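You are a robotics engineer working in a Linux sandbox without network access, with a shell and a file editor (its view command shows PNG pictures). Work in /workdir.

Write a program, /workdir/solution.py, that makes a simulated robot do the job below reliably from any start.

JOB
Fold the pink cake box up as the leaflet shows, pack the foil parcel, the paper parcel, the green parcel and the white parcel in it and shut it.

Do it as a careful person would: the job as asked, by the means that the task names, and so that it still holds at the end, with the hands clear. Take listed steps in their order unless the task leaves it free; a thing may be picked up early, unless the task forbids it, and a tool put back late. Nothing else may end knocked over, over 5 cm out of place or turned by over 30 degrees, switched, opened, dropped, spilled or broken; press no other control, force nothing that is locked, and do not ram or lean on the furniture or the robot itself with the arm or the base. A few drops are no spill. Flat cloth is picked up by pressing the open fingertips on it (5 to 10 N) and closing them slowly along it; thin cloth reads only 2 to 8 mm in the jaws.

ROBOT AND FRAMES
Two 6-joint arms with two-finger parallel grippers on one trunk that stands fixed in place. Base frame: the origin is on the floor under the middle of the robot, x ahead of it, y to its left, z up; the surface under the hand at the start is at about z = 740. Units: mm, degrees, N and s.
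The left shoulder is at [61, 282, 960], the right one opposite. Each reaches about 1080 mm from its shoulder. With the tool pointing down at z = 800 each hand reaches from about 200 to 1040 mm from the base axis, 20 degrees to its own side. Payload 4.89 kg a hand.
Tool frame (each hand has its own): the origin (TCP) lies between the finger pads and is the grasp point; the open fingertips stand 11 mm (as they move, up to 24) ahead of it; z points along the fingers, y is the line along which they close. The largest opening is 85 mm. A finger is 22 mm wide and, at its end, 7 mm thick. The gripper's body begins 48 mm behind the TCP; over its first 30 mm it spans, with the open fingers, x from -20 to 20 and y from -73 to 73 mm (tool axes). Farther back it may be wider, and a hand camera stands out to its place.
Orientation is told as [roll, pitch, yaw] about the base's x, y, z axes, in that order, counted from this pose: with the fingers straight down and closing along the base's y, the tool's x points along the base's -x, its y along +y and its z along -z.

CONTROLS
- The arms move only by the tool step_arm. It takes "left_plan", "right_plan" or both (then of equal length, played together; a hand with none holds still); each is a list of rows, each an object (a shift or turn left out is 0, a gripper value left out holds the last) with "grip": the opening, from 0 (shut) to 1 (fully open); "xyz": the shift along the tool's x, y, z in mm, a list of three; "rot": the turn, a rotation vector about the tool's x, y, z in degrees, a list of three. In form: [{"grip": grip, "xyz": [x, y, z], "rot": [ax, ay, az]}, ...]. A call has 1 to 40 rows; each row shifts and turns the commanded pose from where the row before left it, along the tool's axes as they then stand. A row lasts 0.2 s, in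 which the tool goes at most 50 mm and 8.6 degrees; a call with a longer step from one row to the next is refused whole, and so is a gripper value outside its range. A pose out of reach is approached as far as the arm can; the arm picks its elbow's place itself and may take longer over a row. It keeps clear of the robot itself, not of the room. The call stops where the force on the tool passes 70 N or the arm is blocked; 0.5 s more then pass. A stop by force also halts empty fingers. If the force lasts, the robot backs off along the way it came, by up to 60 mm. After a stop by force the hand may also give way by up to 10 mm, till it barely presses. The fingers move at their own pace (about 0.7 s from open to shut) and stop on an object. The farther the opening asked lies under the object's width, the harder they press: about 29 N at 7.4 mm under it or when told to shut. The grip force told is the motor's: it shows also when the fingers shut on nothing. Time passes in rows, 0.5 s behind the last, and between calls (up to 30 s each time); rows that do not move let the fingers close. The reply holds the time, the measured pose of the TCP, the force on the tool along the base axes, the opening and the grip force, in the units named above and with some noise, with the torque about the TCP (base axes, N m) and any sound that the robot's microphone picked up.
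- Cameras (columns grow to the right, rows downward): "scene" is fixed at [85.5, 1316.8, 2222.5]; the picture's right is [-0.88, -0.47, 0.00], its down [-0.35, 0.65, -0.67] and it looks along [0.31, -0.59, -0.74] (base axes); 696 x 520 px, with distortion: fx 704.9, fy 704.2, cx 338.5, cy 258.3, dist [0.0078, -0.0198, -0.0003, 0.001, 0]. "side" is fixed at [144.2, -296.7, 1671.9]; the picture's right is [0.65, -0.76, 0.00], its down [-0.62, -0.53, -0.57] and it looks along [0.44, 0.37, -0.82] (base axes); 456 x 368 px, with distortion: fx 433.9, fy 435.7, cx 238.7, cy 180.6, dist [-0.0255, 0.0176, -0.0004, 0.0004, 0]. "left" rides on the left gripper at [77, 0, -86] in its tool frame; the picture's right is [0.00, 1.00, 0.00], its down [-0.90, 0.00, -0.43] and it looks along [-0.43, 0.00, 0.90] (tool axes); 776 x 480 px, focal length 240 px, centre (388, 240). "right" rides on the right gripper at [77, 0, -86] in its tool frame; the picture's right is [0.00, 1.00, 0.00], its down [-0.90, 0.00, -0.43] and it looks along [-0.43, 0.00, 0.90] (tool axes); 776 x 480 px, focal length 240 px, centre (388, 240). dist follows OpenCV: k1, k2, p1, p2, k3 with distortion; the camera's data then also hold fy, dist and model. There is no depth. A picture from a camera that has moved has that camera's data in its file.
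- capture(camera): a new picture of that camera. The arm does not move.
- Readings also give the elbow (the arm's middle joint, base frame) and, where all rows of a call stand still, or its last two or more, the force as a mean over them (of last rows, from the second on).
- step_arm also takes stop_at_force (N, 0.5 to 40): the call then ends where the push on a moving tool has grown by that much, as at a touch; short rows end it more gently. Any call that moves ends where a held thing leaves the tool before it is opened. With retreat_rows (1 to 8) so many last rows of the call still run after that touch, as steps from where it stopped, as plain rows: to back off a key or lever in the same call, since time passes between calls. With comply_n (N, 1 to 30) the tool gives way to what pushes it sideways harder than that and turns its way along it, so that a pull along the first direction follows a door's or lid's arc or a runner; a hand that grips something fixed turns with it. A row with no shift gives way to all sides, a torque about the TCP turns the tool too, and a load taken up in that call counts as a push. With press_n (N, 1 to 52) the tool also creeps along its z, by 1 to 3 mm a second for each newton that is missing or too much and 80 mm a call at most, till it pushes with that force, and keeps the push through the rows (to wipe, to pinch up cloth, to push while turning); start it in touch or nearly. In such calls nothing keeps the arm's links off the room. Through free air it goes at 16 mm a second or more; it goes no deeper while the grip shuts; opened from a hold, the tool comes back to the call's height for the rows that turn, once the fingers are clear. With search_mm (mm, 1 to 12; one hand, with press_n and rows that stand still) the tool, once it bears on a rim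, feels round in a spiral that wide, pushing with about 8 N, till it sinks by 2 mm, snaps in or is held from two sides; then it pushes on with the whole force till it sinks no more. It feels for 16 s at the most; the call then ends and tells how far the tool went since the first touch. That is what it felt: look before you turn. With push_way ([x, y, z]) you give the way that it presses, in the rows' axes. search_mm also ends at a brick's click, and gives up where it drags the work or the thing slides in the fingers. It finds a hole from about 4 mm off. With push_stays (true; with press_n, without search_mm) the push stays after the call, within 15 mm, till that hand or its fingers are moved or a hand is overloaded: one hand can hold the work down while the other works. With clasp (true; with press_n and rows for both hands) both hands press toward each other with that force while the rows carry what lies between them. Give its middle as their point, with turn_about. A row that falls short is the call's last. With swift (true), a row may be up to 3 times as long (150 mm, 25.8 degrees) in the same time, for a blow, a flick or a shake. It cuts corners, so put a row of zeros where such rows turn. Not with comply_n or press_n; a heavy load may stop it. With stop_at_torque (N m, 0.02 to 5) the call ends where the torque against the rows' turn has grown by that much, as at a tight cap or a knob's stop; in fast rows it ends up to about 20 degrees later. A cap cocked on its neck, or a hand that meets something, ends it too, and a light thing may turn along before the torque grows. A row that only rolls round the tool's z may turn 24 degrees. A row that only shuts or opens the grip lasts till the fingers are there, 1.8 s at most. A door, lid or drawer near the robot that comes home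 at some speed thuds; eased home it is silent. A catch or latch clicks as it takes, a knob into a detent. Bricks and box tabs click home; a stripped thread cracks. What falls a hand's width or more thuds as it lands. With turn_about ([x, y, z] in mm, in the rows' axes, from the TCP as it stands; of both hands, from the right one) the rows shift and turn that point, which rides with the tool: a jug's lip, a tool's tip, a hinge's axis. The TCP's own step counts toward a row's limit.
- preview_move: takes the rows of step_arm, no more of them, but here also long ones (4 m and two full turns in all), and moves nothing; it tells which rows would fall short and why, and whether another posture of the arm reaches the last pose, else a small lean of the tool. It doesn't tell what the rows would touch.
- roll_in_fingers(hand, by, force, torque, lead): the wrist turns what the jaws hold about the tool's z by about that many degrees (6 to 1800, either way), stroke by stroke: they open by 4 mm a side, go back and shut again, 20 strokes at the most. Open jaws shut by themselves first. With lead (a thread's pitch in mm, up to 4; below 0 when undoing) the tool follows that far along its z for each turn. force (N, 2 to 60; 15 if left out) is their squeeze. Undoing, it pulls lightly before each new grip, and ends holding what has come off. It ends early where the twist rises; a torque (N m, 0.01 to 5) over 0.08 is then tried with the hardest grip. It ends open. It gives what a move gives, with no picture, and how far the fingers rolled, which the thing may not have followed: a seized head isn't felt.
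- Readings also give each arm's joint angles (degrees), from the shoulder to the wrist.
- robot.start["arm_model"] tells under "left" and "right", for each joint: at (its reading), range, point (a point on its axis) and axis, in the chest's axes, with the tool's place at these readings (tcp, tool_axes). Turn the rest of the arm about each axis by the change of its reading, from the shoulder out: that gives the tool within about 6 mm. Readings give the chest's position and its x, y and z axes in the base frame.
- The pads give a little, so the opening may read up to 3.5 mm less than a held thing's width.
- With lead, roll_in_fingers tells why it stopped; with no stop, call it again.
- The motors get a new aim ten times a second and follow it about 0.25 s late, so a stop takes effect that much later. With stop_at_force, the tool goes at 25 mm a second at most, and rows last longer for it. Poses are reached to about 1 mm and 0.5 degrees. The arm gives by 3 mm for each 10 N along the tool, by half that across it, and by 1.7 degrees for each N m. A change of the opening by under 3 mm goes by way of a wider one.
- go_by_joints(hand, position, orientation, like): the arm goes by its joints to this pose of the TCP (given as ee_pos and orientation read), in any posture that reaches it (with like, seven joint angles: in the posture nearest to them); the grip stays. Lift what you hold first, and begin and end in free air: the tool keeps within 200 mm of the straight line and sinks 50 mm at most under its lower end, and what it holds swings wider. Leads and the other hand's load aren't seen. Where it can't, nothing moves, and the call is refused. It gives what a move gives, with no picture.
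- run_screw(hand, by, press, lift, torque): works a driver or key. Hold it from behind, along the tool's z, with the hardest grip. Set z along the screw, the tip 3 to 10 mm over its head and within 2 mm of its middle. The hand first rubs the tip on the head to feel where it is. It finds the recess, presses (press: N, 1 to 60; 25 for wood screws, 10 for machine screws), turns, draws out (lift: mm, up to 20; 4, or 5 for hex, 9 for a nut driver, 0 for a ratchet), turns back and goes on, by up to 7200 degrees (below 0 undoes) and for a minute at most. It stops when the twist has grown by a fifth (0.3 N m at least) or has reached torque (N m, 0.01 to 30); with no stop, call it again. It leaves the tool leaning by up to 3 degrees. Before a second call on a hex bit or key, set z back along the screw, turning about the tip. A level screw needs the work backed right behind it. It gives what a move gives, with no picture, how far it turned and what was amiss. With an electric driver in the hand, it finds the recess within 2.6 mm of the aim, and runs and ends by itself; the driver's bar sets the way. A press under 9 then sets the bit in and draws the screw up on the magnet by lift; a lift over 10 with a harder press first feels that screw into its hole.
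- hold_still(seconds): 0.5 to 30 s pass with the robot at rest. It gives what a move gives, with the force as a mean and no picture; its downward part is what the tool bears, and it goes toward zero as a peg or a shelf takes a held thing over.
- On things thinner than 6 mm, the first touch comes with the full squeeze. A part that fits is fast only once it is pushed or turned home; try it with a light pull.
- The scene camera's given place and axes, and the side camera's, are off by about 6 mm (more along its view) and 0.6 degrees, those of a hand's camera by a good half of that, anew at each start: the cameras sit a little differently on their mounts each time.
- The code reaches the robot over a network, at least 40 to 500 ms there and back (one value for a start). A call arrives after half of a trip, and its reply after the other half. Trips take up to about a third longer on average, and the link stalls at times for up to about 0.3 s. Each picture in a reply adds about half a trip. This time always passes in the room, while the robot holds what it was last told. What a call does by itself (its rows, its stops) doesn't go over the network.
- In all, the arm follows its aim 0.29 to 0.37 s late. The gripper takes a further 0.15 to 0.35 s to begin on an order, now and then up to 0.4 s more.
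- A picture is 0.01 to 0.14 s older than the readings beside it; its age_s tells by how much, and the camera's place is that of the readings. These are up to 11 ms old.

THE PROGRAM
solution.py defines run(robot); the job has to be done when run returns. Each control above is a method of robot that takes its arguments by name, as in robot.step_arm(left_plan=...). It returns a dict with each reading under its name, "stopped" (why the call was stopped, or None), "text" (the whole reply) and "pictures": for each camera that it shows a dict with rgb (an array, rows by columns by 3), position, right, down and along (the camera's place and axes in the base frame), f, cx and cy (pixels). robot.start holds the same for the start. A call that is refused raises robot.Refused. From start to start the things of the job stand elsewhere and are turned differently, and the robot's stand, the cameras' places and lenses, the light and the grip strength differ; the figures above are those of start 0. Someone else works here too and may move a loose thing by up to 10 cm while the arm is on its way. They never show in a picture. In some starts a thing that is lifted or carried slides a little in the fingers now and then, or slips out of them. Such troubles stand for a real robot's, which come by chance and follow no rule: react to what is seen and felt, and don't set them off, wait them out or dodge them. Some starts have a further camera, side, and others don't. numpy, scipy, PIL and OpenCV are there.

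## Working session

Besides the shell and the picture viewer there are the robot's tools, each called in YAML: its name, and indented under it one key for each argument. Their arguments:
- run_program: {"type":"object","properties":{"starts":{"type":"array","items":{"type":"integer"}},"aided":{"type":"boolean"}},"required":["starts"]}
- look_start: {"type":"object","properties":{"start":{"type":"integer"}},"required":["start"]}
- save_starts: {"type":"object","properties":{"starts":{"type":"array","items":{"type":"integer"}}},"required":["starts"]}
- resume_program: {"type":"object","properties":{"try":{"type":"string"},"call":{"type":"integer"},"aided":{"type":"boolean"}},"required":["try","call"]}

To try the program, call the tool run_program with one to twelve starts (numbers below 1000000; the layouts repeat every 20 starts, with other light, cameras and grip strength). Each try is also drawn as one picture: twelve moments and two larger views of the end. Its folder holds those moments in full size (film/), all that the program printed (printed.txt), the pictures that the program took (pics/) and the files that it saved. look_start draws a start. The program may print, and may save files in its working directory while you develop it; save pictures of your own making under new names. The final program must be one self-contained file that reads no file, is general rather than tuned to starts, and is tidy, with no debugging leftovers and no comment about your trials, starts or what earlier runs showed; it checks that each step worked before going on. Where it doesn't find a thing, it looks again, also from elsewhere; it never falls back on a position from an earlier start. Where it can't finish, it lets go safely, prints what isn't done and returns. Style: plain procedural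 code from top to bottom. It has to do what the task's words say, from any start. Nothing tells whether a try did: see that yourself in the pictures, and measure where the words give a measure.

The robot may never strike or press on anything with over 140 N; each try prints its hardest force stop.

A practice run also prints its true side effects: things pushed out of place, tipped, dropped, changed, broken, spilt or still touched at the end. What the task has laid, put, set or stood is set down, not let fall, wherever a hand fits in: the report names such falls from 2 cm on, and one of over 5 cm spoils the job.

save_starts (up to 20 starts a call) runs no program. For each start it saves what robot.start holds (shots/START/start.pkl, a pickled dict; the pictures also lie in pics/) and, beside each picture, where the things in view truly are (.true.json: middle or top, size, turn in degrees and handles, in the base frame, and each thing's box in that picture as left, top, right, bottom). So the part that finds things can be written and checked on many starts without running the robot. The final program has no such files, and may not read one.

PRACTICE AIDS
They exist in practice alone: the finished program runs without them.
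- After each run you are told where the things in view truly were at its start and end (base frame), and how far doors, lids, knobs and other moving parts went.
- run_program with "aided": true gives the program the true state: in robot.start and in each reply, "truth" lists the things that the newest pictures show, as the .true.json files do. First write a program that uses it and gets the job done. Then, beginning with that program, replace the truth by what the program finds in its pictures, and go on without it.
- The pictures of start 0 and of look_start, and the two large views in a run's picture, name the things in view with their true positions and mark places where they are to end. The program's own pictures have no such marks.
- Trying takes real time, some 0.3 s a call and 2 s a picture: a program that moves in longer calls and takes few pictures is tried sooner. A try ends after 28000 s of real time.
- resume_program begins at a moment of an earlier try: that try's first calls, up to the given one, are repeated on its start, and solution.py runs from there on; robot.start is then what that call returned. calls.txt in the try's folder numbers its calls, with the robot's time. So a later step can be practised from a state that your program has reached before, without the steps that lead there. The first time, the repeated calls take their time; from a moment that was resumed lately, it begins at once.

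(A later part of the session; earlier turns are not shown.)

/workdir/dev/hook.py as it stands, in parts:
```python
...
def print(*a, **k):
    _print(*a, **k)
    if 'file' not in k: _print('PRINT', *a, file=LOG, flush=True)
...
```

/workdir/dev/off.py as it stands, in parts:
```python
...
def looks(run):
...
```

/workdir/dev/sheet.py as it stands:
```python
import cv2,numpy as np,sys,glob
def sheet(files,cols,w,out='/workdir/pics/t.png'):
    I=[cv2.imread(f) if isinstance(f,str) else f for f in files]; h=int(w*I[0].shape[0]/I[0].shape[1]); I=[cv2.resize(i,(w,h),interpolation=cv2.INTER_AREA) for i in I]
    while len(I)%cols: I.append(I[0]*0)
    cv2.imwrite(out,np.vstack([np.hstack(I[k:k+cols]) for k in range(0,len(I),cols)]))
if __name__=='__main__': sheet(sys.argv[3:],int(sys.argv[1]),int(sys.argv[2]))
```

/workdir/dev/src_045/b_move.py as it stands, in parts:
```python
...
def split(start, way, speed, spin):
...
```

```bash
cd /workdir; cat src/f_fold.py
```

```text
# ---------------------------------------------------------------- leaflet step 2: front and back wall

def pry(hand, hinge, outward, length, axes, top=46):
    """Lifts a panel by the friction of a shut finger that presses on its edge."""
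    def swing(first, last):
        def rim(angle):
            return length * (outward * cos(angle) + UP * sin(angle))
        start = tip_of(hand)
        press(hand, -outward, 14, [pose(start + rim(angle) - rim(first), axes) for angle in np.arange(last, first, -1.4)[::-1]])
        return tip_of(hand) - start

    outward = vec(*outward, 0)
    edge = vec(*hinge, 0) + outward * (length + 11)
    reach(hand, pose(edge + outward * 8 + UP * 35, axes, 0), 85)
    if move(hand, [pose(edge + outward * 8 + UP * 6, axes)], speed=5, stop_at_force=5):
        raise Trouble('the finger came down on something')
    if not move(hand, [pose(edge + outward * 7 - UP * 4, axes)], speed=0.7, stop_at_force=2):
        raise Trouble('the table was not felt')
    if not move(hand, [pose(edge - outward * 10 + UP * (tip_of(hand)[2] - 0.4), axes)], speed=0.6, stop_at_force=4):
        return
    press(hand, -outward, 14)
    # The slant of the first stroke tells how far up the panel stood already.
    chord = swing(0, 22)
    angle = max(22, np.degrees(np.arctan2(-chord @ outward, chord[2])) + 7)
    if angle < top - 5:
        chord += swing(angle, top)
    if -chord @ outward > 0.75 * length:
        raise Trouble('the finger lost the edge')


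def overhang(least=0):
    """How far the spot from which the front wall is pried lies beyond the table's safe part, or short of a least x."""
    x, y, _ = on_table(S.place, (-148, -55, 0))
    return max(np.polyval(S.front, y) + 12, least) - x


def pin_tray():
    """A shut finger holds the parcels' tray down, beside the parcels and away from the blank."""
    parcels = find_parcels(view_from('right', *S.cover[:2], 400, 0), S.cover, 220)
    if not parcels:
        raise Trouble('the tray was not found')
    middle = in_frame(S.place, np.mean([(*parcel.place[:2], 0) for parcel in parcels], axis=0))
    yaw = parcels[0].place[2] - S.place[2]
    spot = max((middle[:2] + way * vec(cos(yaw), sin(yaw)) for way in (-63, 63)), key=lambda spot: np.linalg.norm(spot - (150, 0)))
    hold_down('right', spot, tool(wrap(yaw + 90 - 30, 180) + 30), 9)


def slide_blank():
    """Fingertips drag the flat blank out from under the tray, or away from the table's edge."""
    points = footprint()
    shifts = [vec(max(0, overhang(280) + 15) + dx, dy, 0) for dx in range(0, 41, 10) for dy in range(-55, 146, 10)]
    shift = min(shifts, key=lambda d: crowding(S.place + d, points) + np.linalg.norm(d))
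    # The fingers slip on the card, the more so with the tray on it.
    shift = 1.35 * shift + unit(shift) * (10 if S.cover is None else 70)
    if S.cover is not None:
        pin_tray()
    hold_down('left', (110, 0), tool(90 - S.place[2], 0, 15), 20, opening=85)
    press('left', -UP, 20, [(S.aim['left'][0] + shift, S.aim['left'][1], None)])


def lift_front_wall():
    def at_edge(angle):
        return pose((-77 - 57 * cos(angle), -55, 1 + 57 * sin(angle)), tool())

    # The right hand comes and goes low, under the left arm.
    position, axes, _ = pose((-140, -55, 70), tool())
    aside = position + vec(30, -240, 0), axes, 0
    hold_down('left', (45, -55), tool(90, 28, 22) if S.place[2] < 40 else tool(-90, 32, 0), 30)
    move('right', [aside])
    try:
        pry('right', (-66, -55), (-1, 0), 63, tool())
        move('right', [at_edge(angle) for angle in range(55, 111, 5)], speed=5, stop_at_force=40)
        wait(5)
        move('right', [at_edge(angle) for angle in range(100, 69, -10)] + [pose((-110, -55, 75), tool())], speed=5, stop_at_force=40)
    finally:
        move('right', [lifted(S.aim['right'], 90), pose((-130, -55, 78), tool()), aside])
    S.folds['front wall'] = 65


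def carry_by_front_wall(goal, crease):
    """Pinches the raised front wall and slides the box to a place; there it may bend the wall over to set its crease."""
    def bent(angle):
        return pose(vec(-66, -40, 1) + 29 * vec(-cos(angle), 0, sin(angle)), turn((0, 1, 0), angle - 90) @ axes)

    axes = tool(90 if S.place[2] < 40 else -90)
    lean = 45 * cos(S.folds['front wall'])
    reach('right', pose((-66 - lean, -40, 30), axes, 85), 110)
    grip('right', 0)
    if not 1 < opening_of('right') < 4:
        raise Trouble('the front wall is not between the fingers')
    S.place[:2] = on_table(S.place, (-lean, 0, 0))[:2]
    S.folds['front wall'] = 88
    move('right', [pose((-66, -40, 30), axes, place=place) for place in free_route(S.place, goal)], speed=20, spin=6)
    S.place = goal.copy()
    if crease:
        move('right', [bent(angle) for angle in (100, 110, 120, 130, 140, 149)], spin=5)
        wait(20)
        move('right', [bent(angle) for angle in (135, 120, 105, 90)], spin=5)
        S.folds.update({'left front ear': -8, 'right front ear': -8})
    else:
        move('right', [bent(85)])
    grip('right', 42)


def lift_wing():
    """Opens a gap under the right wing, by which the jaws can take it."""
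    hold_down('left', (212, -15), tool(0, -10, 15), 30)
    pry('right', (212, -97.5), (0, -1), 57.5, tool(-90))
    move('right', [pose((212, -195, 40), tool(-90))], speed=10)
    S.folds['right wing'] = 25


def lift_lid():
    """Pinches the raised wing, and by it lifts the lid far enough for a finger to get under."""
    def by_wing(angle, opening=None):
        swing = turn((0, -1, 0), angle)
        return pose(vec(66, 0, 1) + swing @ (vec(146, -97.5, 0) + 26 * wing), swing @ axes, opening)

    wing = vec(0, -cos(60), sin(60))
    axes = pointing(-wing - vec(0.18, 0, 0), vec(-1, 0, 0))
    astride = shifted(by_wing(0), (0, -8, 2), 85)
    reach('right', backed(astride, 45, 85), 150)
    if move('right', [astride], speed=5, stop_at_force=5):
        raise Trouble('the fingers came down on something')
    move('right', [shifted(astride, opening=60)] + [by_wing(0, opening) for opening in (40, 20, 0, 0, 0)])
    if not 1 < opening_of('right') < 4:
        raise Trouble('the wing is not between the fingers')
    move('right', [by_wing(angle) for angle in range(5, 51, 5)], speed=8)
    wait(5)
    move('right', [by_wing(angle) for angle in range(45, 24, -5)] + [by_wing(25, 45)] * 4, speed=8)
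    move('right', [backed(S.aim['right'], 60)])
    S.folds.update({'back wall': 20, 'lid': 0, 'right wing': 30})


def fold_back_wall():
    """A finger under the lid swings it up, and then bends the back wall over to set its crease."""
    def behind(angle, radius=52, v=-50, to_u=25, to_v=-15):
        clear = 10 * min(1, angle / 20) * vec(sin(angle), 0, -cos(angle)) + UP * max(0, 9.5 - angle)
        return pose(vec(66 + radius * cos(angle), v, radius * sin(angle)) + clear, tool(-90, to_u, to_v), 0)

    hold_down('left', (-35, 0), tool(0, -15, 20), 25, slide=22)
    if lid_slope() < 12:
        lift_lid()
    if S.folds['back wall'] < 45:
        move('right', [lifted(S.aim['right'], 200), pose((212, -205, 150), tool(-90, 0, -38), 0), behind(10, 146, -190, 0, -38)])
        if move('right', [behind(5, 146, -140, 0, -45), behind(5, 146, -84, 0, -52)], speed=5, stop_at_force=8):
            raise Trouble('the finger did not get under the lid')
        move('right', [behind(*step) for step in (
            (18, 148, -84, 3, -53), (30, 150, -84, 10, -53), (45, 150, -84, 20, -52), (60, 150, -84, 30, -48),
            (75, 150, -84, 35, -45), (90, 145, -84, 35, -42), (92, 60, -60, 30, -20), (100,))], speed=8)
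    else:
        reach('right', pose((135, -215, 60), tool(-90, 25, -40), 0), 150)
        move('right', [pose((125, -60, 30), tool(-90, 35, -20)), behind(80), behind(100)], speed=8)
    move('right', [behind(angle) for angle in (109, 118, 127, 136, 145, 152, 160, 166)], speed=8)
    wait(20)
    move('right', [behind(angle) for angle in range(153, 80, -9)] + [pose((125, -60, 40), tool(-90, 35, -20))], speed=12)
    move('right', [pose((135, -215, 60), tool(-90, 25, -40))])
    S.folds.update({'back wall': 85, 'lid': -31, 'left back ear': -32, 'right back ear': -32})


# ---------------------------------------------------------------- leaflet step 3: ears

def fold_ear(s, end):
    """A shut finger sweeps the ear of the back (end 1) or front wall (end -1) inward."""
    hand = HAND[s]
    rising, inward, outward = vec(end * cos(82), 0, sin(82)), vec(-end * sin(82), 0, cos(82)), vec(0, s, 0)

    def against(angle, rise=0):
        face = outward * sin(angle) - inward * cos(angle)
        tip = vec(end * 66, s * 103.5, 1 + rise) + rising * 18 + (outward * cos(angle) + inward * sin(angle)) * 46
        axes = tool(-90 * s, end * np.interp(angle, [-40, 0, 40, 90, 150], [12, 8, 0, -18, -28]),
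                    s * np.interp(angle, [0, 60, 120, 170], [38, 33, 15, 5]))
        return pose(tip + face * (1 + np.hypot(7 * face[0], 11 * face[1])), axes, 0)

    first = -40 if end > 0 else -20
    beside = shifted(against(first), (end * 18, s * 4, 2), 0)
    reach(hand, shifted(beside, (0, s * 80, 30), 0), 110)
    move(hand, [beside])
    move(hand, [against(angle) for angle in range(first, 71, 10)], speed=12)
    for rise in (0, 4, 8):
        if not move(hand, [against(angle, rise) for angle in range(80, 141, 10)], speed=5, stop_at_force=5):
            break
        move(hand, [against(55)])
    else:
        raise Trouble('the ear is caught')
    wait(15)
    move(hand, [against(angle) for angle in range(130, 39, -10)], speed=12)
    move(hand, [shifted(S.aim[hand], (0, s * 50, 70))])


def fold_ears(s):
    hold_down(HAND[-s], (0, -s * 205), tool(90 * s, 0, -s * 20), 35, opening=85)
    for end, name in ((-1, f'{HAND[s]} front ear'), (1, f'{HAND[s]} back ear')):
        if S.folds[name] < EAR_IN:
            fold_ear(s, end)
            S.folds[name] = 84


# ---------------------------------------------------------------- leaflet steps 4 and 5: side walls

def hold_floor(s):
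    """The far hand pins the floor for work on this side."""
    hold_down(HAND[-s], (-4, -s * (15 if -s in S.locked else 24)), tool(0, 0, -s * 18), 28)


def raise_outer_wall(s):
    """Pries up the side's far end; a leaning finger then runs in under it like a ramp."""
    def under(v, z, lean):
        return pose((-8, s * v, z), tool(-90 * s, 0, s * lean))

    hand = HAND[s]
    hold_floor(s)
    if S.folds[f'{hand} outer wall'] < 15:
        pry(hand, (-8, s * 172), (0, s), 65.5, tool(-90 * s), top=53)
        wait(2)
        move(hand, [under(270, 45, 0)], speed=10)
    else:
        reach(hand, pose((-8, s * 270, 45), tool(-90 * s), 0), 150)
    move(hand, [under(262, 40, 38), under(255, 9.5, 38)], speed=10)
    if move(hand, [under(215, 10, 38)], speed=5, stop_at_force=8):
        raise Trouble('the finger did not get under the side wall')
    move(hand, [under(*step) for step in (
        (200, 11, 47), (185, 12, 47), (170, 15, 47), (152, 25, 47), (135, 40, 40), (122, 48, 30), (117, 50, 25))], speed=6)
    wait(10)
    move(hand, [under(150, 35, 35), under(215, 40, 40), under(260, 90, 40)], speed=15)
    S.folds.update({f'{hand} outer wall': 55, f'{hand} inner wall': 22})


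def roll_inner_wall(s):
    """Open jaws straddle the wall's ridge and close as they turn upright; the other hand presses the tabs home."""
    def astride(angle, out=0, up=0, slack=0):
        lean = (180 - angle) / 2
        opening = 100 * sin(lean) + 7 * cos(lean) - slack
        ridge = vec(0, s * (103.3 + out + slack / 2 * cos(lean)), 64 + up)
        tip = ridge + (50 * cos(lean) - 3.5 * sin(lean)) * vec(0, -s * sin(lean), -cos(lean))
        return pose(tip, tool(0, 0, s * lean), opening, tips(opening))

    def rolled(angle):
        out, slack = np.interp(angle, [100, 130, 170], [6, 4, 0]), np.interp(angle, [100, 160], [5, 0])
        return astride(angle, play * out, np.interp(angle, [90, 140, 180], [12 * (1 - play), 0, 6]), play * slack)

    hand, other, clicks = HAND[s], HAND[-s], S.clicks
    # An inner wall that has been rolled before no longer draws the outer one upright; the outer finger then has to.
    play = 0.2 if S.folds[f'{hand} wall top'] > 20 else 1
    hold_floor(s)
    reach(hand, astride(90, 160, 50), 160)
    move(hand, [astride(90, 150, 25)])
    move(hand, [astride(90, *step) for step in ((95, 28), (55, 42), (28, 38), (10, 24), (3, 12), (7 * play, 14 - 10 * play, 3 * play))], speed=8)
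    move(hand, [rolled(angle) for angle in (100, 110, 120, 130)], speed=3, spin=2.5)
    move(other, [backed(S.aim[other], 130)], speed=25)
    move(hand, [rolled(angle) for angle in (140, 150, 160, 170)], speed=3, spin=2.5)
    move(hand, [pose((0, s * 103.3, 26), tool(0, -38, 0), 12)], speed=5, spin=4)
    grip(hand, 8.5)
    if opening_of(hand) > 16:
        S.folds.update({f'{hand} wall top': 32, f'{hand} inner wall': 75})
        raise Trouble('the inner wall did not come down')
    axes = tool(45 * s, 8, -s * 25)
    move(other, [pose((36, s * 70, 125), axes, 0), pose((36, s * 101, 80), axes)], speed=20)
    move(other, [pose((36, s * 101, 55), axes)], speed=1, stop_at_force=3)
    # The tabs drop into their slots somewhere between a loose and a firm hold on the wall.
    for force, openings in ((20, (4, 9)), (32, (4, 9, 0, 7.5)), (12, (4,)), (45, (7.5, 0, 9)), (12, (0,)), (52, (8, 0, 7))):
        if S.clicks < clicks + 2:
            press(other, -UP, force, [S.aim[other]] * 6, push_stays=True)
        for opening in openings:
            if S.clicks < clicks + 2:
                grip(hand, opening)
    if S.clicks > clicks or S.folds[f'{hand} outer wall'] > 80:
        S.locked.add(s)
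        S.folds.update({f'{hand} {name}': 90 for name in ('outer wall', 'wall top', 'inner wall', 'front ear', 'back ear')})
    else:
        S.folds.update({f'{hand} wall top': 32, f'{hand} inner wall': 75})
    move(other, [pose((36, s * 70, 125), axes), pose((0, -s * 150, 200), axes)])
    grip(hand, 70)
    move(hand, [pose((0, s * 110, 125), tool(0, -20, 0))], speed=15)


def pinch_side_wall(s, lean=-20, spot=(-15, 42)):
    reach(HAND[s], pose((spot[0], s * 103.3, spot[1]), tool(0, lean, 0), 42), 130)
    grip(HAND[s], 0)
    if not 4 < opening_of(HAND[s]) < 10:
        raise Trouble('the side wall is not between the fingers')


def carry_by_side_wall(s, goal):
    pinch_side_wall(s)
    move(HAND[s], [pose((-15, s * 103.3, 42), tool(0, -20, 0), place=place) for place in free_route(S.place, goal)], speed=15, spin=4)
    S.place = goal.copy()


# ---------------------------------------------------------------- leaflet step 6: wings and tuck flap

def slope(angle):
    """The direction in the u-z plane that rises at this angle from +u."""
    return vec(cos(angle), 0, sin(angle))


def lid_slope():
    return S.folds['back wall'] + S.folds['lid']


def on_lid(angle, distance):
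    """A point on the middle line of the lid, when that stands at this slope."""
    return vec(69.5, 0, 65) + slope(angle) * distance


def bend_by_fork(hand, forked, first, top):
    """Nearly shut jaws take a panel and turn it about its crease, far enough for it to stay folded."""
    reach(hand, backed(forked(first), 70, 68), 290)
    move(hand, [shifted(forked(first), opening=68)])
    grip(hand, 4)
    move(hand, [forked(angle) for angle in np.linspace(first, top, 20)], speed=10, spin=4)
    wait(15)
    move(hand, [forked(angle) for angle in np.linspace(top, 0.59 * top, 10)], speed=10, spin=5)
    grip(hand, 26)
    move(hand, [backed(S.aim[hand], 70)])


def fold_wing(s):
    def forked(angle):
        wing = vec(0, s * cos(angle), 0) + slope(lid + 90) * sin(angle)
        return pose(on_lid(lid, 88) + vec(0, s * 97.5, 0) + wing * 32, pointing(-slope(lid) - wing, wing - slope(lid)))

    lid = max(58, lid_slope())
    pinch_side_wall(-s, -20 if s < 0 else -35)
    bend_by_fork(HAND[s], forked, S.folds[f'{HAND[s]} wing'], 154)
    S.folds[f'{HAND[s]} wing'] = 88


def fold_flap():
    def forked(angle):
        lid = np.interp(angle, [0, 115], [58, 30])
        return pose(on_lid(lid, 129.6) + slope(lid + angle) * 32, pointing(-slope(lid + angle), vec(0, 1, 0)))

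    pinch_side_wall(-1, -35)
    bend_by_fork('left', forked, S.folds['flap'], 115)
    S.folds.update({'flap': 64, 'lid': -35})


# ---------------------------------------------------------------- leaflet step 7: the lid

def jaws_at(rear_tip, back, opening):
    """Jaws that open along u: the rear finger's inner edge at a point, the hand's back at a slope."""
    return pose(rear_tip + slope(back + 90) * opening / 2, pointing(-slope(back), vec(0, 1, 0)), opening, tips(opening))


def behind_lid(angle, distance):
    return on_lid(angle, distance) + slope(angle - 90) * 0.8 + vec(1, 0, 0)


def over_crease(lid, flap, down_flap=38):
    """Jaws astride the flap's crease, the rear finger on the lid and the front one on the flap."""
    rear = behind_lid(lid, 85)
    span = behind_lid(lid, 129.6) + slope(lid + flap) * down_flap + slope(lid + flap - 90) * 0.8 - rear
    return jaws_at(rear, np.degrees(np.arctan2(span[2], span[0])) % 360 - 90, np.linalg.norm(span))


def swing_lid_over():
    """While one hand holds the box, a finger pushes the lid over till the wings have gone in."""
    def pushing(lid):
        back = np.interp(lid, [50, 90, 125, 148], [78, 70, 58, 60])
        rear = behind_lid(lid, np.interp(lid, [70, 125], [112, 85])) if lid > back else behind_lid(lid, 131) - slope(back) * 18
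        return jaws_at(rear + slope(back - 90) * 8, back, 0)

    pinch_side_wall(-1, -50, (-28, 52))
    first = min(lid_slope(), 110)
    reach('left', shifted(pushing(first), (25, 0, 0), 0), 290)
    move('left', [pushing(lid) for lid in np.linspace(first, 120, 14)], speed=10)
    move('left', [pushing(lid) for lid in (124, 128, 132)], speed=5)
    move('left', [jaws_at(behind_lid(132, 85), 41, opening) for opening in range(5, 81, 5)], speed=8, spin=4)
    move('left', [over_crease(132, 62), over_crease(134, 72)], speed=4, spin=3)
    back_off('right', 45)
    move('right', [pose((-60, -230, 110), tool(0, -20, -20))])


def shut_lid():
    """Jaws astride the crease curl the flap in behind the front wall; the rear finger then presses the lid down."""
    if lid_slope() < 125:
        swing_lid_over()
    elif lid_slope() < 160:
        reach('left', backed(over_crease(lid_slope(), 55), 30, 80), 250)
    else:
        reach('left', jaws_at(vec(-2, 0, 110), 85, 78), 250)
    # A shut finger behind the back wall keeps the box from sliding away.
    aside, near = pose((110, -170, 70), tool(-90, 15, -35), 0), pose((100, -20, 45), tool(-90, 33, -38))
    reach('right', aside, 150)
    move('right', [near], speed=20)
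    move('right', [shifted(near, (-24, 20, -7))], speed=4)
    if lid_slope() < 160:
        for lid, flap, down_flap in ((142, 80, 38), (148, 90, 38), (152, 104, 34), (158, 108, 30), (164, 102, 30)):
            move('left', [over_crease(lid, flap, down_flap)] * 3, speed=3, spin=2)
        for height, back, opening in ((84, 108, 54), (78, 98, 60), (73, 90, 68), (70, 85, 78)):
            move('left', [jaws_at(vec(-11, 0, height), back, opening)] * 3, speed=2, spin=2)
    move('left', [shifted(S.aim['left'], (0, 0, 55 - tip_of('left')[2]))], speed=1, stop_at_force=15)
    wait(20)
    move('left', [shifted(S.aim['left'], (0, 0, 25))], speed=3)
    move('right', [near, aside], speed=20)
    S.folds.update({'back wall': 90, 'lid': 90, 'flap': 90})
```

```bash
cd /workdir; cat dev/off.py; cat /tmp/feat.py; cat /tmp/pt2.py; cat dev/hook.py; grep -n -A60 "parcels" runs/045_start48/log.txt | head -60 | cut -c1-260
```

```text
import sys,glob,json,time; sys.path.insert(0,'/workdir/dev')
for f in sorted(glob.glob('/workdir/src/*.py')): exec(compile(open(f).read(),f,'exec'))
np.set_printoptions(precision=2,suppress=True,linewidth=170)
from sheet import sheet
S.mount={'left':np.zeros(6),'right':np.zeros(6)}
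def load(p):
    d=json.load(open(p[:-4]+'.json')); d['rgb']=cv2.imread(p)[...,::-1]; return make_view(p[:-4].split('_')[-1],d)
def views(run): return [load(p) for p in sorted(glob.glob(f'/workdir/runs/{run}/pics/*.png')) if '/000' not in p and ('left' in p or 'right' in p)]
def overlay(v,place,folds,k=1):
    im=cv2.resize((v.rgb[...,::-1]-8).clip(0,255).astype(np.uint8),None,fx=k,fy=k,interpolation=cv2.INTER_CUBIC)
    for o in folded(folds).values(): cv2.polylines(im,[np.round(((to_pixels(v,on_table(place,o))+.5)*k-.5)*8).astype(np.int32)],True,(0,255,0),1,cv2.LINE_AA,3)
    return im
PIV={'front wall':(-66,0),'back wall':(66,0),'left outer wall':(0,105.8),'right outer wall':(0,-105.8),'left wall top':(0,169.7),'right wall top':(0,-169.7),'tuck flap':(259.6,0),'lid':(130,0),'left inner wall':(0,174.6),'right inner wall':(0,-174.6)}
def true_flat(T):
    P=[(PIV[n],T[n]['pivot'][:2]) for n in PIV if n in T]; A,B=(np.array([complex(*p[i]) for p in P]) for i in(0,1))
    z=np.sum((B-B.mean())*np.conj(A-A.mean())); z/=abs(z); c=B.mean()-z*A.mean(); return vec(c.real,c.imag,np.degrees(np.angle(z)))
import pickle
def looks(run):
    f=open(f'/workdir/runs/{run}/looks.pkl','rb'); L=[]
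    while True:
        try: L.append(pickle.load(f))
        except EOFError: break
    caps=sorted({n for l in L for n,c in l['pics']}); files=[p for p in sorted(glob.glob(f'/workdir/runs/{run}/pics/*.png'),key=lambda p:int(p.split('/')[-1].split('_')[0])) if '/000' not in p]
    m=dict(zip(caps,files))
    for l in L: l['files']=[m[n] for n,c in l['pics']]; l['call']=l['pics'][-1][0] if l['pics'] else -1
    return L
def tfolds(l):
    f=dict(l['after'][1]); f.update({n:l['T'][n]['now'] for n in f if n in l['T'] and 'now' in l['T'][n]}); return f
exec(open('/workdir/dev/off.py').read())
import collections
def feats(view, place, size):
    def colours(along, across):
        patch = np.array([(u, v * size[1], size[2] + 3) for u in along for v in np.linspace(-across, across, 11)])
        return np.array([sample(plane, to_pixels(view, on_table(place, patch))) for plane in view.shade])
    label = colours(range(-20, 21), 0.2)
    cream = np.median(label[:, label[1] >= np.median(label[1])], axis=1)
    ends = [colours(along, 0.27) for along in (range(-39, -29), range(30, 40))]
    r,g,b = np.median(np.hstack(ends), axis=1) - cream
    crink = np.mean([np.ptp(np.percentile(end[1], (10, 90))) for end in ends])
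    hues = np.diff(np.hstack(ends), axis=0)
    whole=[colours(range(-40,41),0.27)]
    return dict(ink=cream[1] - np.percentile(label[1], 5), cgb=cream[1]-cream[2], cg=cream[1], rg=r-g, gb=g-b, g=g, crink=crink, hs=np.ptp(np.percentile(hues, (15, 85), axis=1), axis=0).max(), ed=abs(np.median(ends[0]) - np.median(ends[1])))
rows=[]
for run in sorted(glob.glob('/workdir/runs/044_*')):
    run=run.split('/')[-1]
    for l in looks(run):
        if l['name']!='parcels': continue
        S.mount=l['mount']; v=load(l['files'][0]); mid,span=l['args']
        for n in ('foil','paper','green','white'):
            t=l['T'].get(n+' parcel')
            if not t or np.linalg.norm(vec(*t['centre'][:2])-mid[:2])>span or t['centre'][2]>757: continue
            pl=vec(*t['centre'][:2],t['yaw']); px=to_pixels(v,on_table(pl,np.array([[u,w,24.] for u in(-45,45) for w in (-18,18)])))
            if sample(v.hidden,px,1).max()>0.1: continue
            fit = minimize(lambda at: -outline_contrast(v, at, LYING), pl, method='Nelder-Mead',options={'initial_simplex': pl + 3 * np.r_[[np.zeros(3)], np.eye(3)], 'xatol': 0.2, 'fatol': 1})
            rows.append(dict(run=run,call=l['call'],n=n,span=span,inbox=t['centre'][2]<753,c=-fit.fun,got=wrapping(v,fit.x,LYING),**feats(v,fit.x,LYING)))
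pickle.dump(rows,open('/tmp/rows.pkl','wb'))
for n in ('foil','white','paper','green'):
  for span in (270,120,110):
    R=[r for r in rows if r['n']==n and r['span']==span and r['inbox']==(span==110)]
    print(n,span,len(R),dict(collections.Counter(r['got'] for r in R)))
    print('    ',' '.join(f"{k}[{min(r[k] for r in R):.2f},{max(r[k] for r in R):.2f}]" for k in ('c','ink','cgb','cg','rg','gb','g','crink','hs','ed')))
import sys
exec(open('/workdir/dev/off.py').read())
import collections
C=collections.Counter()
def rep(tag,v,T,middle,span):
    PP=find_parcels(v,middle,span); used=set()
    for p in PP:
        d={k:np.linalg.norm(p.place[:2]-T[k+' parcel']['centre'][:2]) for k in ("foil","paper","green","white") if k+' parcel' in T}
        k=min(d,key=d.get) if d else None
        if k is None or d[k]>9: print(tag,span,'FALSE',p.name,p.place.round(),round(p.merit,2),k and round(d[k]))
        else:
            used.add(k); C[span,'ok' if k==p.name else k+'>'+p.name]+=1
    for k in ("foil","paper","green","white"):
        t=T.get(k+' parcel')
        if t and k not in used:
            pl=vec(*t['centre'][:2],t['yaw']); px=to_pixels(v,on_table(pl,[(-50,0,24),(50,0,24),(0,20,24),(0,-20,24)]))
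            if sample(v.hidden,px,1).max()==0 and np.linalg.norm(pl[:2]-middle[:2])<span-10: print(tag,span,'MISS',k)
for r in sys.argv[1:]:
    for l in looks(r):
        S.mount=l['mount']
        if l['name']=='parcels': rep(f"{r}:{l['call']}",load(l['files'][0]),l['T'],*l['args'])
        if l['name']=='survey': rep(r+':s',load(l['files'][0]),l['T'],vec(580,-150),271)
print(sorted(C.items()))


# ======================= development hooks (not part of the final program)
import json, pickle, base64, zlib, time, traceback
np.set_printoptions(precision=1, suppress=True, linewidth=200)
LOG = open('log.txt', 'w')
def log(*a): print(*a, file=LOG, flush=True)
D = SimpleNamespace(n=FROM, T={}, shown={}, k=0, pics=[], t0=time.time(), skipping=RESUME is not None, tag='')
NAMES = {'tuck flap': 'flap', 'left lid wing': 'left wing', 'right lid wing': 'right wing'}
def short(n): return ''.join(w[0] for w in n.split()).upper() if n not in ('lid', 'flap') else n.upper()
def jot(r):
    if 'truth' in r:
        D.now = {NAMES.get(n, n): t for t in r['truth'] for n in [t['name'].replace('pink cake box ', '')]}
        D.T.update(D.now)
PIV = {'front wall': (-66, 0), 'back wall': (66, 0), 'left outer wall': (0, 105.8), 'right outer wall': (0, -105.8)}
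def true_place(T):
    P = [(PIV[n], T[n]['pivot'][:2]) for n in PIV if n in T and 'pivot' in T[n]]
    if len(P) < 2:
        b = T.get('pink cake box'); return b and vec(*b['centre'][:2], wrap(b['yaw'] + 90))
    A, B = (np.array([complex(*p[i]) for p in P]) for i in (0, 1))
    z = np.sum((B - B.mean()) * np.conj(A - A.mean())); z /= abs(z); c = B.mean() - z * A.mean()
    return vec(c.real, c.imag, np.degrees(np.angle(z)))
def changes():
    out = []
    for n, t in sorted(D.T.items()):
        if 'now' in t and abs(t['now'] - D.shown.get(n, 0)) >= (1.5 if 'top' in n else 3): D.shown[n] = t['now']; out.append(f"{short(n)}={t['now']:.0f}")
        if 'parcel' in n and np.linalg.norm(vec(*t['centre']) - D.shown.get(n, vec(*t['centre']))) > 4 or 'parcel' in n and n not in D.shown:
            D.shown[n] = vec(*t['centre']); out.append(f"{n[0]}{in_frame(S.place, t['centre']).round().astype(int)}{wrap(t['yaw'] - S.place[2], 180):.0f}")
    b = D.T.get('pink cake box')
    if b:
        p = vec(*b['centre'], wrap(b['yaw'] + 90))
        if np.abs(p - D.shown.get('box', 0)).max() >= 2: D.shown['box'] = p; out.append(f"box{p.round().astype(int)}")
    return ' '.join(out)
class Spy:
    def __init__(s, robot): s.r = robot; s.Refused = robot.Refused; s.start = robot.start
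    def step_arm(s, **kw):
        r = s.r.step_arm(**kw); D.n += 1; jot(r); S.reply = r; h = 'left' if 'left_plan' in kw else 'right'; both = 'left_plan' in kw and 'right_plan' in kw
        extra = [l for l in r["text"].split("\n") if not l.startswith(("time", "left_", "right_", "chest", "stops so far")) and "joints allow" not in l]
        extra = ['TOUCH' if 'as much as was asked' in e else 'SLIP' if 'held thing left' in e else e[:170] for e in extra]
        c = changes(); tip = tip_of(h); w = opening_of(h)
        if c or extra or tip[2] < 200 and not both:
            log(D.n, f"{h[0]}{tip.round().astype(int)} F{(vec(*r[h + '_wrist_force']) @ turn(UP, S.place[2])).round().astype(int)}" + (f" w{w}" if 1 < w < 84 else '') + (f" g{r[h + '_grasp_force']:.0f}" if 1 < w < 13 else ''), *extra, c)
        return r
    def hold_still(s, **kw):
        r = s.r.hold_still(**kw); D.n += 1; jot(r); return r
    def capture(s, **kw):
        r = s.r.capture(**kw); D.n += 1; jot(r); D.pics.append((D.n, kw['camera'], getattr(D, 'now', {}))); return r
def watched(name):
    inner = globals()[name]
    def outer(*a):
        if D.skipping: return
        first = len(D.pics); before = (S.place.copy(), dict(S.folds)); t = time.process_time()
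        try:
            return inner(*a)
        finally:
            T = {k: v for _, _, now in D.pics[first:] for k, v in now.items()}; tp = true_place(T)
            txt = ''
            if tp is not None:
                txt = f"err{S.place - tp} " + ' '.join(f"{short(n)}={S.folds[n]:.0f}/{T[n]['now']:.0f}" for n in S.folds if n in T and 'now' in T[n] and (abs(S.folds[n] - T[n]['now']) > 4 or (a and n in a[0])))
            log(D.n, f"== {name} {S.place} {txt} share{getattr(D, 'share', 0):.2f} cpu{time.process_time() - t:.1f}", changes())
            with open('looks.pkl', 'ab') as f: pickle.dump(dict(name=name, args=a, pics=[p[:2] for p in D.pics[first:]], T=T, place=tp, before=before, mount=S.mount, after=(S.place.copy(), dict(S.folds))), f)
            if USE_TRUTH and tp is not None and name == 'look':
                S.place = tp; S.folds.update({n: D.T[n]['now'] for n in S.folds if n in D.T and 'now' in D.T[n] and (n in T or a and n in a[0])})
    globals()[name] = outer
watched('survey'); watched('look')
_fit = fit_outline
def fit_outline(*a, **k):
    r = _fit(*a, **k); D.share = r[3]; return r
_find = find_parcels
def find_parcels(view, middle, span):
    P = _find(view, middle, span); T = D.pics[-1][2]
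    log(D.n, '   parcels', *[f"{k}:" + (f"{p.place[:2] - T[k + ' parcel']['centre'][:2]}{wrap(p.place[2] - T[k + ' parcel']['yaw'], 180):.0f}" if k + ' parcel' in T else f"at{p.place}") + f" c{p.merit:.2f}" + ' EDGE' * int(p.size[1] < 30) for p in P for k in [p.name]])
    with open('looks.pkl', 'ab') as f: pickle.dump(dict(name='parcels', args=(middle, span), pics=[D.pics[-1][:2]], T=T, mount=S.mount), f)
    return P
_insist = insist
def insist(what, is_done, act, check):
    D.k += 1
    if D.skipping and D.k < RESUME[0]: return
    D.skipping = False
    if STOP is not None and D.k >= STOP: raise SystemExit
    state = {k: v for k, v in vars(S).items() if k not in ('robot', 'views')}; state['reply'] = {k: v for k, v in S.reply.items() if k not in ('pictures', 'truth', 'arm_model')}
    with open('states.pkl', 'ab') as f: pickle.dump((D.k, D.n, what, state, D.T), f)
    off = [f"{np.linalg.norm(measured(h)[0] - S.aim[h][0]):.0f}mm{np.degrees(Rotation.from_matrix(measured(h)[1].T @ S.aim[h][1]).magnitude()):.1f}" for h in ('left', 'right')]
    log(f"#{D.k} call {D.n} t{time.time() - D.t0:.0f} s{S.reply['time']:.0f} {what}", *off)
    def acting(): log('  act'); act()
    _insist(what, is_done, acting, check)
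_print = print
def print(*a, **k):
    _print(*a, **k)
    if 'file' not in k: _print('PRINT', *a, file=LOG, flush=True)
_run = run
def run(robot):
    global measured, survey
    spy = Spy(robot); jot(robot.start); log('BEGIN', time.strftime('%H:%M:%S'))
    if RESUME:
        state, D.T = pickle.loads(zlib.decompress(base64.b64decode(RESUME[1]))); spy.start = state['reply']
        def survey(): vars(S).update(state)
    try: _run(spy)
    except SystemExit: log('STOPPED')
    except Exception: log(traceback.format_exc()); raise
    log(f"end t{time.time() - D.t0:.0f}", ' '.join(f"{short(n)}={t['now']:.0f}" for n, t in sorted(D.T.items()) if 'now' in t))
266:325    parcels green:[-1.1  0.2]-0 c0.99 paper:[-2.1 -1.1]-0 c0.97
267:327    parcels green:[ 0.1 -0.6]-0 c0.74 green:[ -41.6 -121. ]2 c0.72
268:329    parcels
269:331    parcels green:[2.6 0.3]-1 c0.99 white:[3.4 3.1]-0 c0.75 unknown:at[ 570.  -285.2  157.3] c0.70
270-332 r[  66 -330  122] F[ 0 -1  0] 
271:333    parcels green:[-0.7 -1.2]-0 c0.97 paper:[-3.8  6.6]9 c0.61 EDGE
272:335    parcels green:[-2.6 -0.9]-0 c0.71 unknown:at[ 557.2 -281.8  159.5] c0.62
273-PRINT While trying to pack the foil parcel: the foil parcel was not found
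274-340 == look [466.7 159.6   9.7] err[-0.2 -0.8  0.4] LID=-30/-31 LWT=90/85 RWT=90/83 RIW=90/96 share0.94 cpu0.9 
275:342    parcels
276-  act
277:344    parcels paper:[-2.6 -1.3]-0 c0.98 green:[-1.5 -0.3]-1 c0.74
278:346    parcels green:[ 0.1 -0.4]0 c0.74 green:[ -41.5 -120.6]3 c0.72
279:348    parcels
280:350    parcels green:[ 2.8 -0. ]-1 c0.99 unknown:at[ 567.3 -283.4  159. ] c0.70
281:352    parcels green:[-2.5 -0.7]-0 c0.71 unknown:at[ 558.4 -281.5  158.1] c0.61
282-PRINT While trying to pack the foil parcel: the foil parcel was not found
283-357 == look [466.6 159.7   9.7] err[-0.3 -0.7  0.4] LID=-30/-31 LWT=90/85 RWT=90/83 RIW=90/96 share0.94 cpu0.9 
284:359    parcels
285-  act
286:361    parcels green:[-1.  -0.2]-0 c0.99 paper:[-2.2 -1.6]-1 c0.97 green:[ -85.1 -112.1]2 c0.50
287:363    parcels green:[-0.  -0.5]0 c0.74 green:[-99.8 -82.4]-87 c0.51
288:365    parcels
289:367    parcels paper:[ 1.3 -0.8]-0 c0.99 green:[ 2.7 -0.1]-0 c0.99
290:369    parcels green:[-2.6 -1. ]-0 c0.71 unknown:at[ 558.1 -281.8  158.7] c0.62
291-PRINT While trying to pack the foil parcel: the foil parcel was not found
292-374 == look [466.8 159.9   9.6] err[-0.  -0.5  0.3] LID=-30/-31 LWT=90/85 RWT=90/83 RIW=90/96 share0.92 cpu1.1 
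293:376    parcels
294-  act
295:378    parcels green:[-1.4 -0.1]-1 c0.99 paper:[-2.3 -1.4]-1 c0.97
296:380    parcels green:[ 0.1 -0.8]0 c0.74
297:382    parcels
298:384    parcels green:[ 2.7 -0.4]-0 c0.99 unknown:at[ 567.2 -283.3  159. ] c0.71
299:386    parcels green:[-2.4 -0.9]-0 c0.71 unknown:at[ 558.5 -281.7  160. ] c0.61
300-PRINT While trying to pack the foil parcel: the foil parcel was not found
301-391 == look [466.7 159.6   9.7] err[-0.2 -0.8  0.4] LID=-30/-31 LWT=90/85 RWT=90/83 RIW=90/96 share0.92 cpu1.0 
302:393    parcels
303-PRINT Not done, nor what follows it: pack the foil parcel
304-end t1709 BW=84 FLAP=54 FW=85 LBE=90 LFE=90 LIW=94 LOW=90 LWT=85 LW=86 LID=-31 RBE=90 RFE=90 RIW=96 ROW=90 RWT=83 RW=86
```

```bash
cd /workdir; cat > /tmp/v48.py <<'E'
exec(open('/workdir/dev/off.py').read())
L=[l for l in looks('045_start48') if l['name']=='parcels']
ims=[]
for l in L[:6]:
    print(l['call'],l['files'][0].split('/')[-1], {k:(np.round(t['centre']),t['yaw']) for k,t in l['T'].items() if 'parcel' in k})
    ims.append(cv2.imread(l['files'][0]))
cv2.imwrite('pics/t.png',np.vstack([np.hstack(ims[i:i+2]) for i in (0,2,4)]))
E
python3 /tmp/v48.py; cat src/c_see.py | head -60
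```

```text
325 377_right.png {'foil parcel': (array([ 523., -333.,  754.]), -21.0), 'paper parcel': (array([ 544., -274.,  754.]), -22.0), 'green parcel': (array([ 564., -215.,  754.]), -23.0), 'white parcel': (array([ 584., -157.,  754.]), -24.0)}
327 379_right.png {'foil parcel': (array([ 523., -333.,  754.]), -21.0), 'paper parcel': (array([ 544., -274.,  754.]), -22.0), 'green parcel': (array([ 564., -215.,  754.]), -23.0), 'white parcel': (array([ 584., -157.,  754.]), -24.0)}
329 381_right.png {'foil parcel': (array([ 523., -333.,  754.]), -21.0), 'paper parcel': (array([ 544., -274.,  754.]), -22.0), 'green parcel': (array([ 564., -215.,  754.]), -23.0), 'white parcel': (array([ 584., -157.,  754.]), -24.0)}
331 383_right.png {'foil parcel': (array([ 523., -333.,  754.]), -21.0), 'paper parcel': (array([ 544., -274.,  754.]), -22.0), 'green parcel': (array([ 564., -215.,  754.]), -23.0), 'white parcel': (array([ 584., -157.,  754.]), -24.0)}
333 385_right.png {'foil parcel': (array([ 523., -333.,  754.]), -21.0), 'paper parcel': (array([ 544., -274.,  754.]), -22.0), 'green parcel': (array([ 564., -215.,  754.]), -23.0), 'white parcel': (array([ 584., -157.,  754.]), -24.0)}
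335 387_right.png {'foil parcel': (array([ 523., -333.,  754.]), -21.0), 'paper parcel': (array([ 544., -274.,  754.]), -22.0), 'green parcel': (array([ 564., -215.,  754.]), -23.0), 'white parcel': (array([ 584., -157.,  754.]), -24.0)}


# ---------------------------------------------------------------- pictures

# Half of the open gripper as its own camera sees it: pixels from the middle column, and rows.
OPEN_GRIPPER = [(0, 392), (85, 392), (76, 330), (76, 272), (108, 272), (166, 330), (258, 350), (380, 480)]


def make_view(hand, picture):
    """A hand camera's picture, with the maps that the fits below work on."""
    rgb = cv2.GaussianBlur(picture['rgb'].astype(np.float32), (0, 0), 0.7) + 8
    red, green, blue = rgb.transpose(2, 0, 1)
    tint = (red - green) / (red + green) - 0.7 * np.maximum((green - blue) / (green + blue), -0.03)
    pink = cv2.morphologyEx((tint > 0.095).astype(np.uint8), cv2.MORPH_CLOSE, np.ones((3, 3), np.uint8))
    hidden = np.ones_like(pink)
    hidden[3:-3, 3:-3] = 0
    cv2.fillPoly(hidden, [np.array([(picture['cx'] + s * dx, y) for s in (-1, 1) for dx, y in OPEN_GRIPPER[::s]], np.int32)], 1)
    depth = cv2.distanceTransform(1 - pink, cv2.DIST_L2, 5) - cv2.distanceTransform(pink, cv2.DIST_L2, 5) + pink - 0.5
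    return SimpleNamespace(
        hand=hand, rgb=rgb, shade=np.log(rgb).transpose(2, 0, 1).copy(), pink=pink, hidden=hidden, depth=cv2.GaussianBlur(depth, (0, 0), 0.8),
        votes=(2.0 * pink - 1).astype(np.float32) * (1 - hidden),
        position=vec(*picture['position']), axes=np.array([picture[k] for k in ('right', 'down', 'along')], float).T,
        f=picture['f'], centre=vec(picture['cx'], picture['cy']))


def camera_of(view, mount=None):
    """The camera's place and axes, with the error of its mount taken out."""
    mount = S.mount[view.hand] if mount is None else mount
    return view.position + view.axes @ mount[:3], view.axes @ Rotation.from_rotvec(mount[3:], degrees=True).as_matrix()


def to_pixels(view, points, mount=None):
    position, axes = camera_of(view, mount)
    p = (points - position) @ axes
    return p[..., :2] / np.maximum(p[..., 2:], 10) * view.f + view.centre


def to_plane(view, pixels, z):
    position, axes = camera_of(view)
    rays = np.c_[(pixels - view.centre) / view.f, np.ones(len(pixels))] @ axes.T
    return position + rays * ((z - position[2]) / np.minimum(rays[:, 2], -0.05))[:, None]


def sample(image, pixels, outside=0.0):
    return map_coordinates(image, pixels.T[::-1], order=1, cval=outside, output=float)


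def draw_box(view, place, folds):
    mask = np.zeros(view.pink.shape, np.uint8)
    for outline in folded(folds).values():
        cv2.fillPoly(mask, [np.round(to_pixels(view, on_table(place, outline)) * 8).astype(np.int32)], 1, shift=3)
    return mask


def pink_covered(views, place, folds):
    """Pink pixels less others under the box, as it would show."""
    return sum(cv2.sumElems(view.votes * draw_box(view, place, folds))[0] for view in views)


def skyline(view, place, folds):
```

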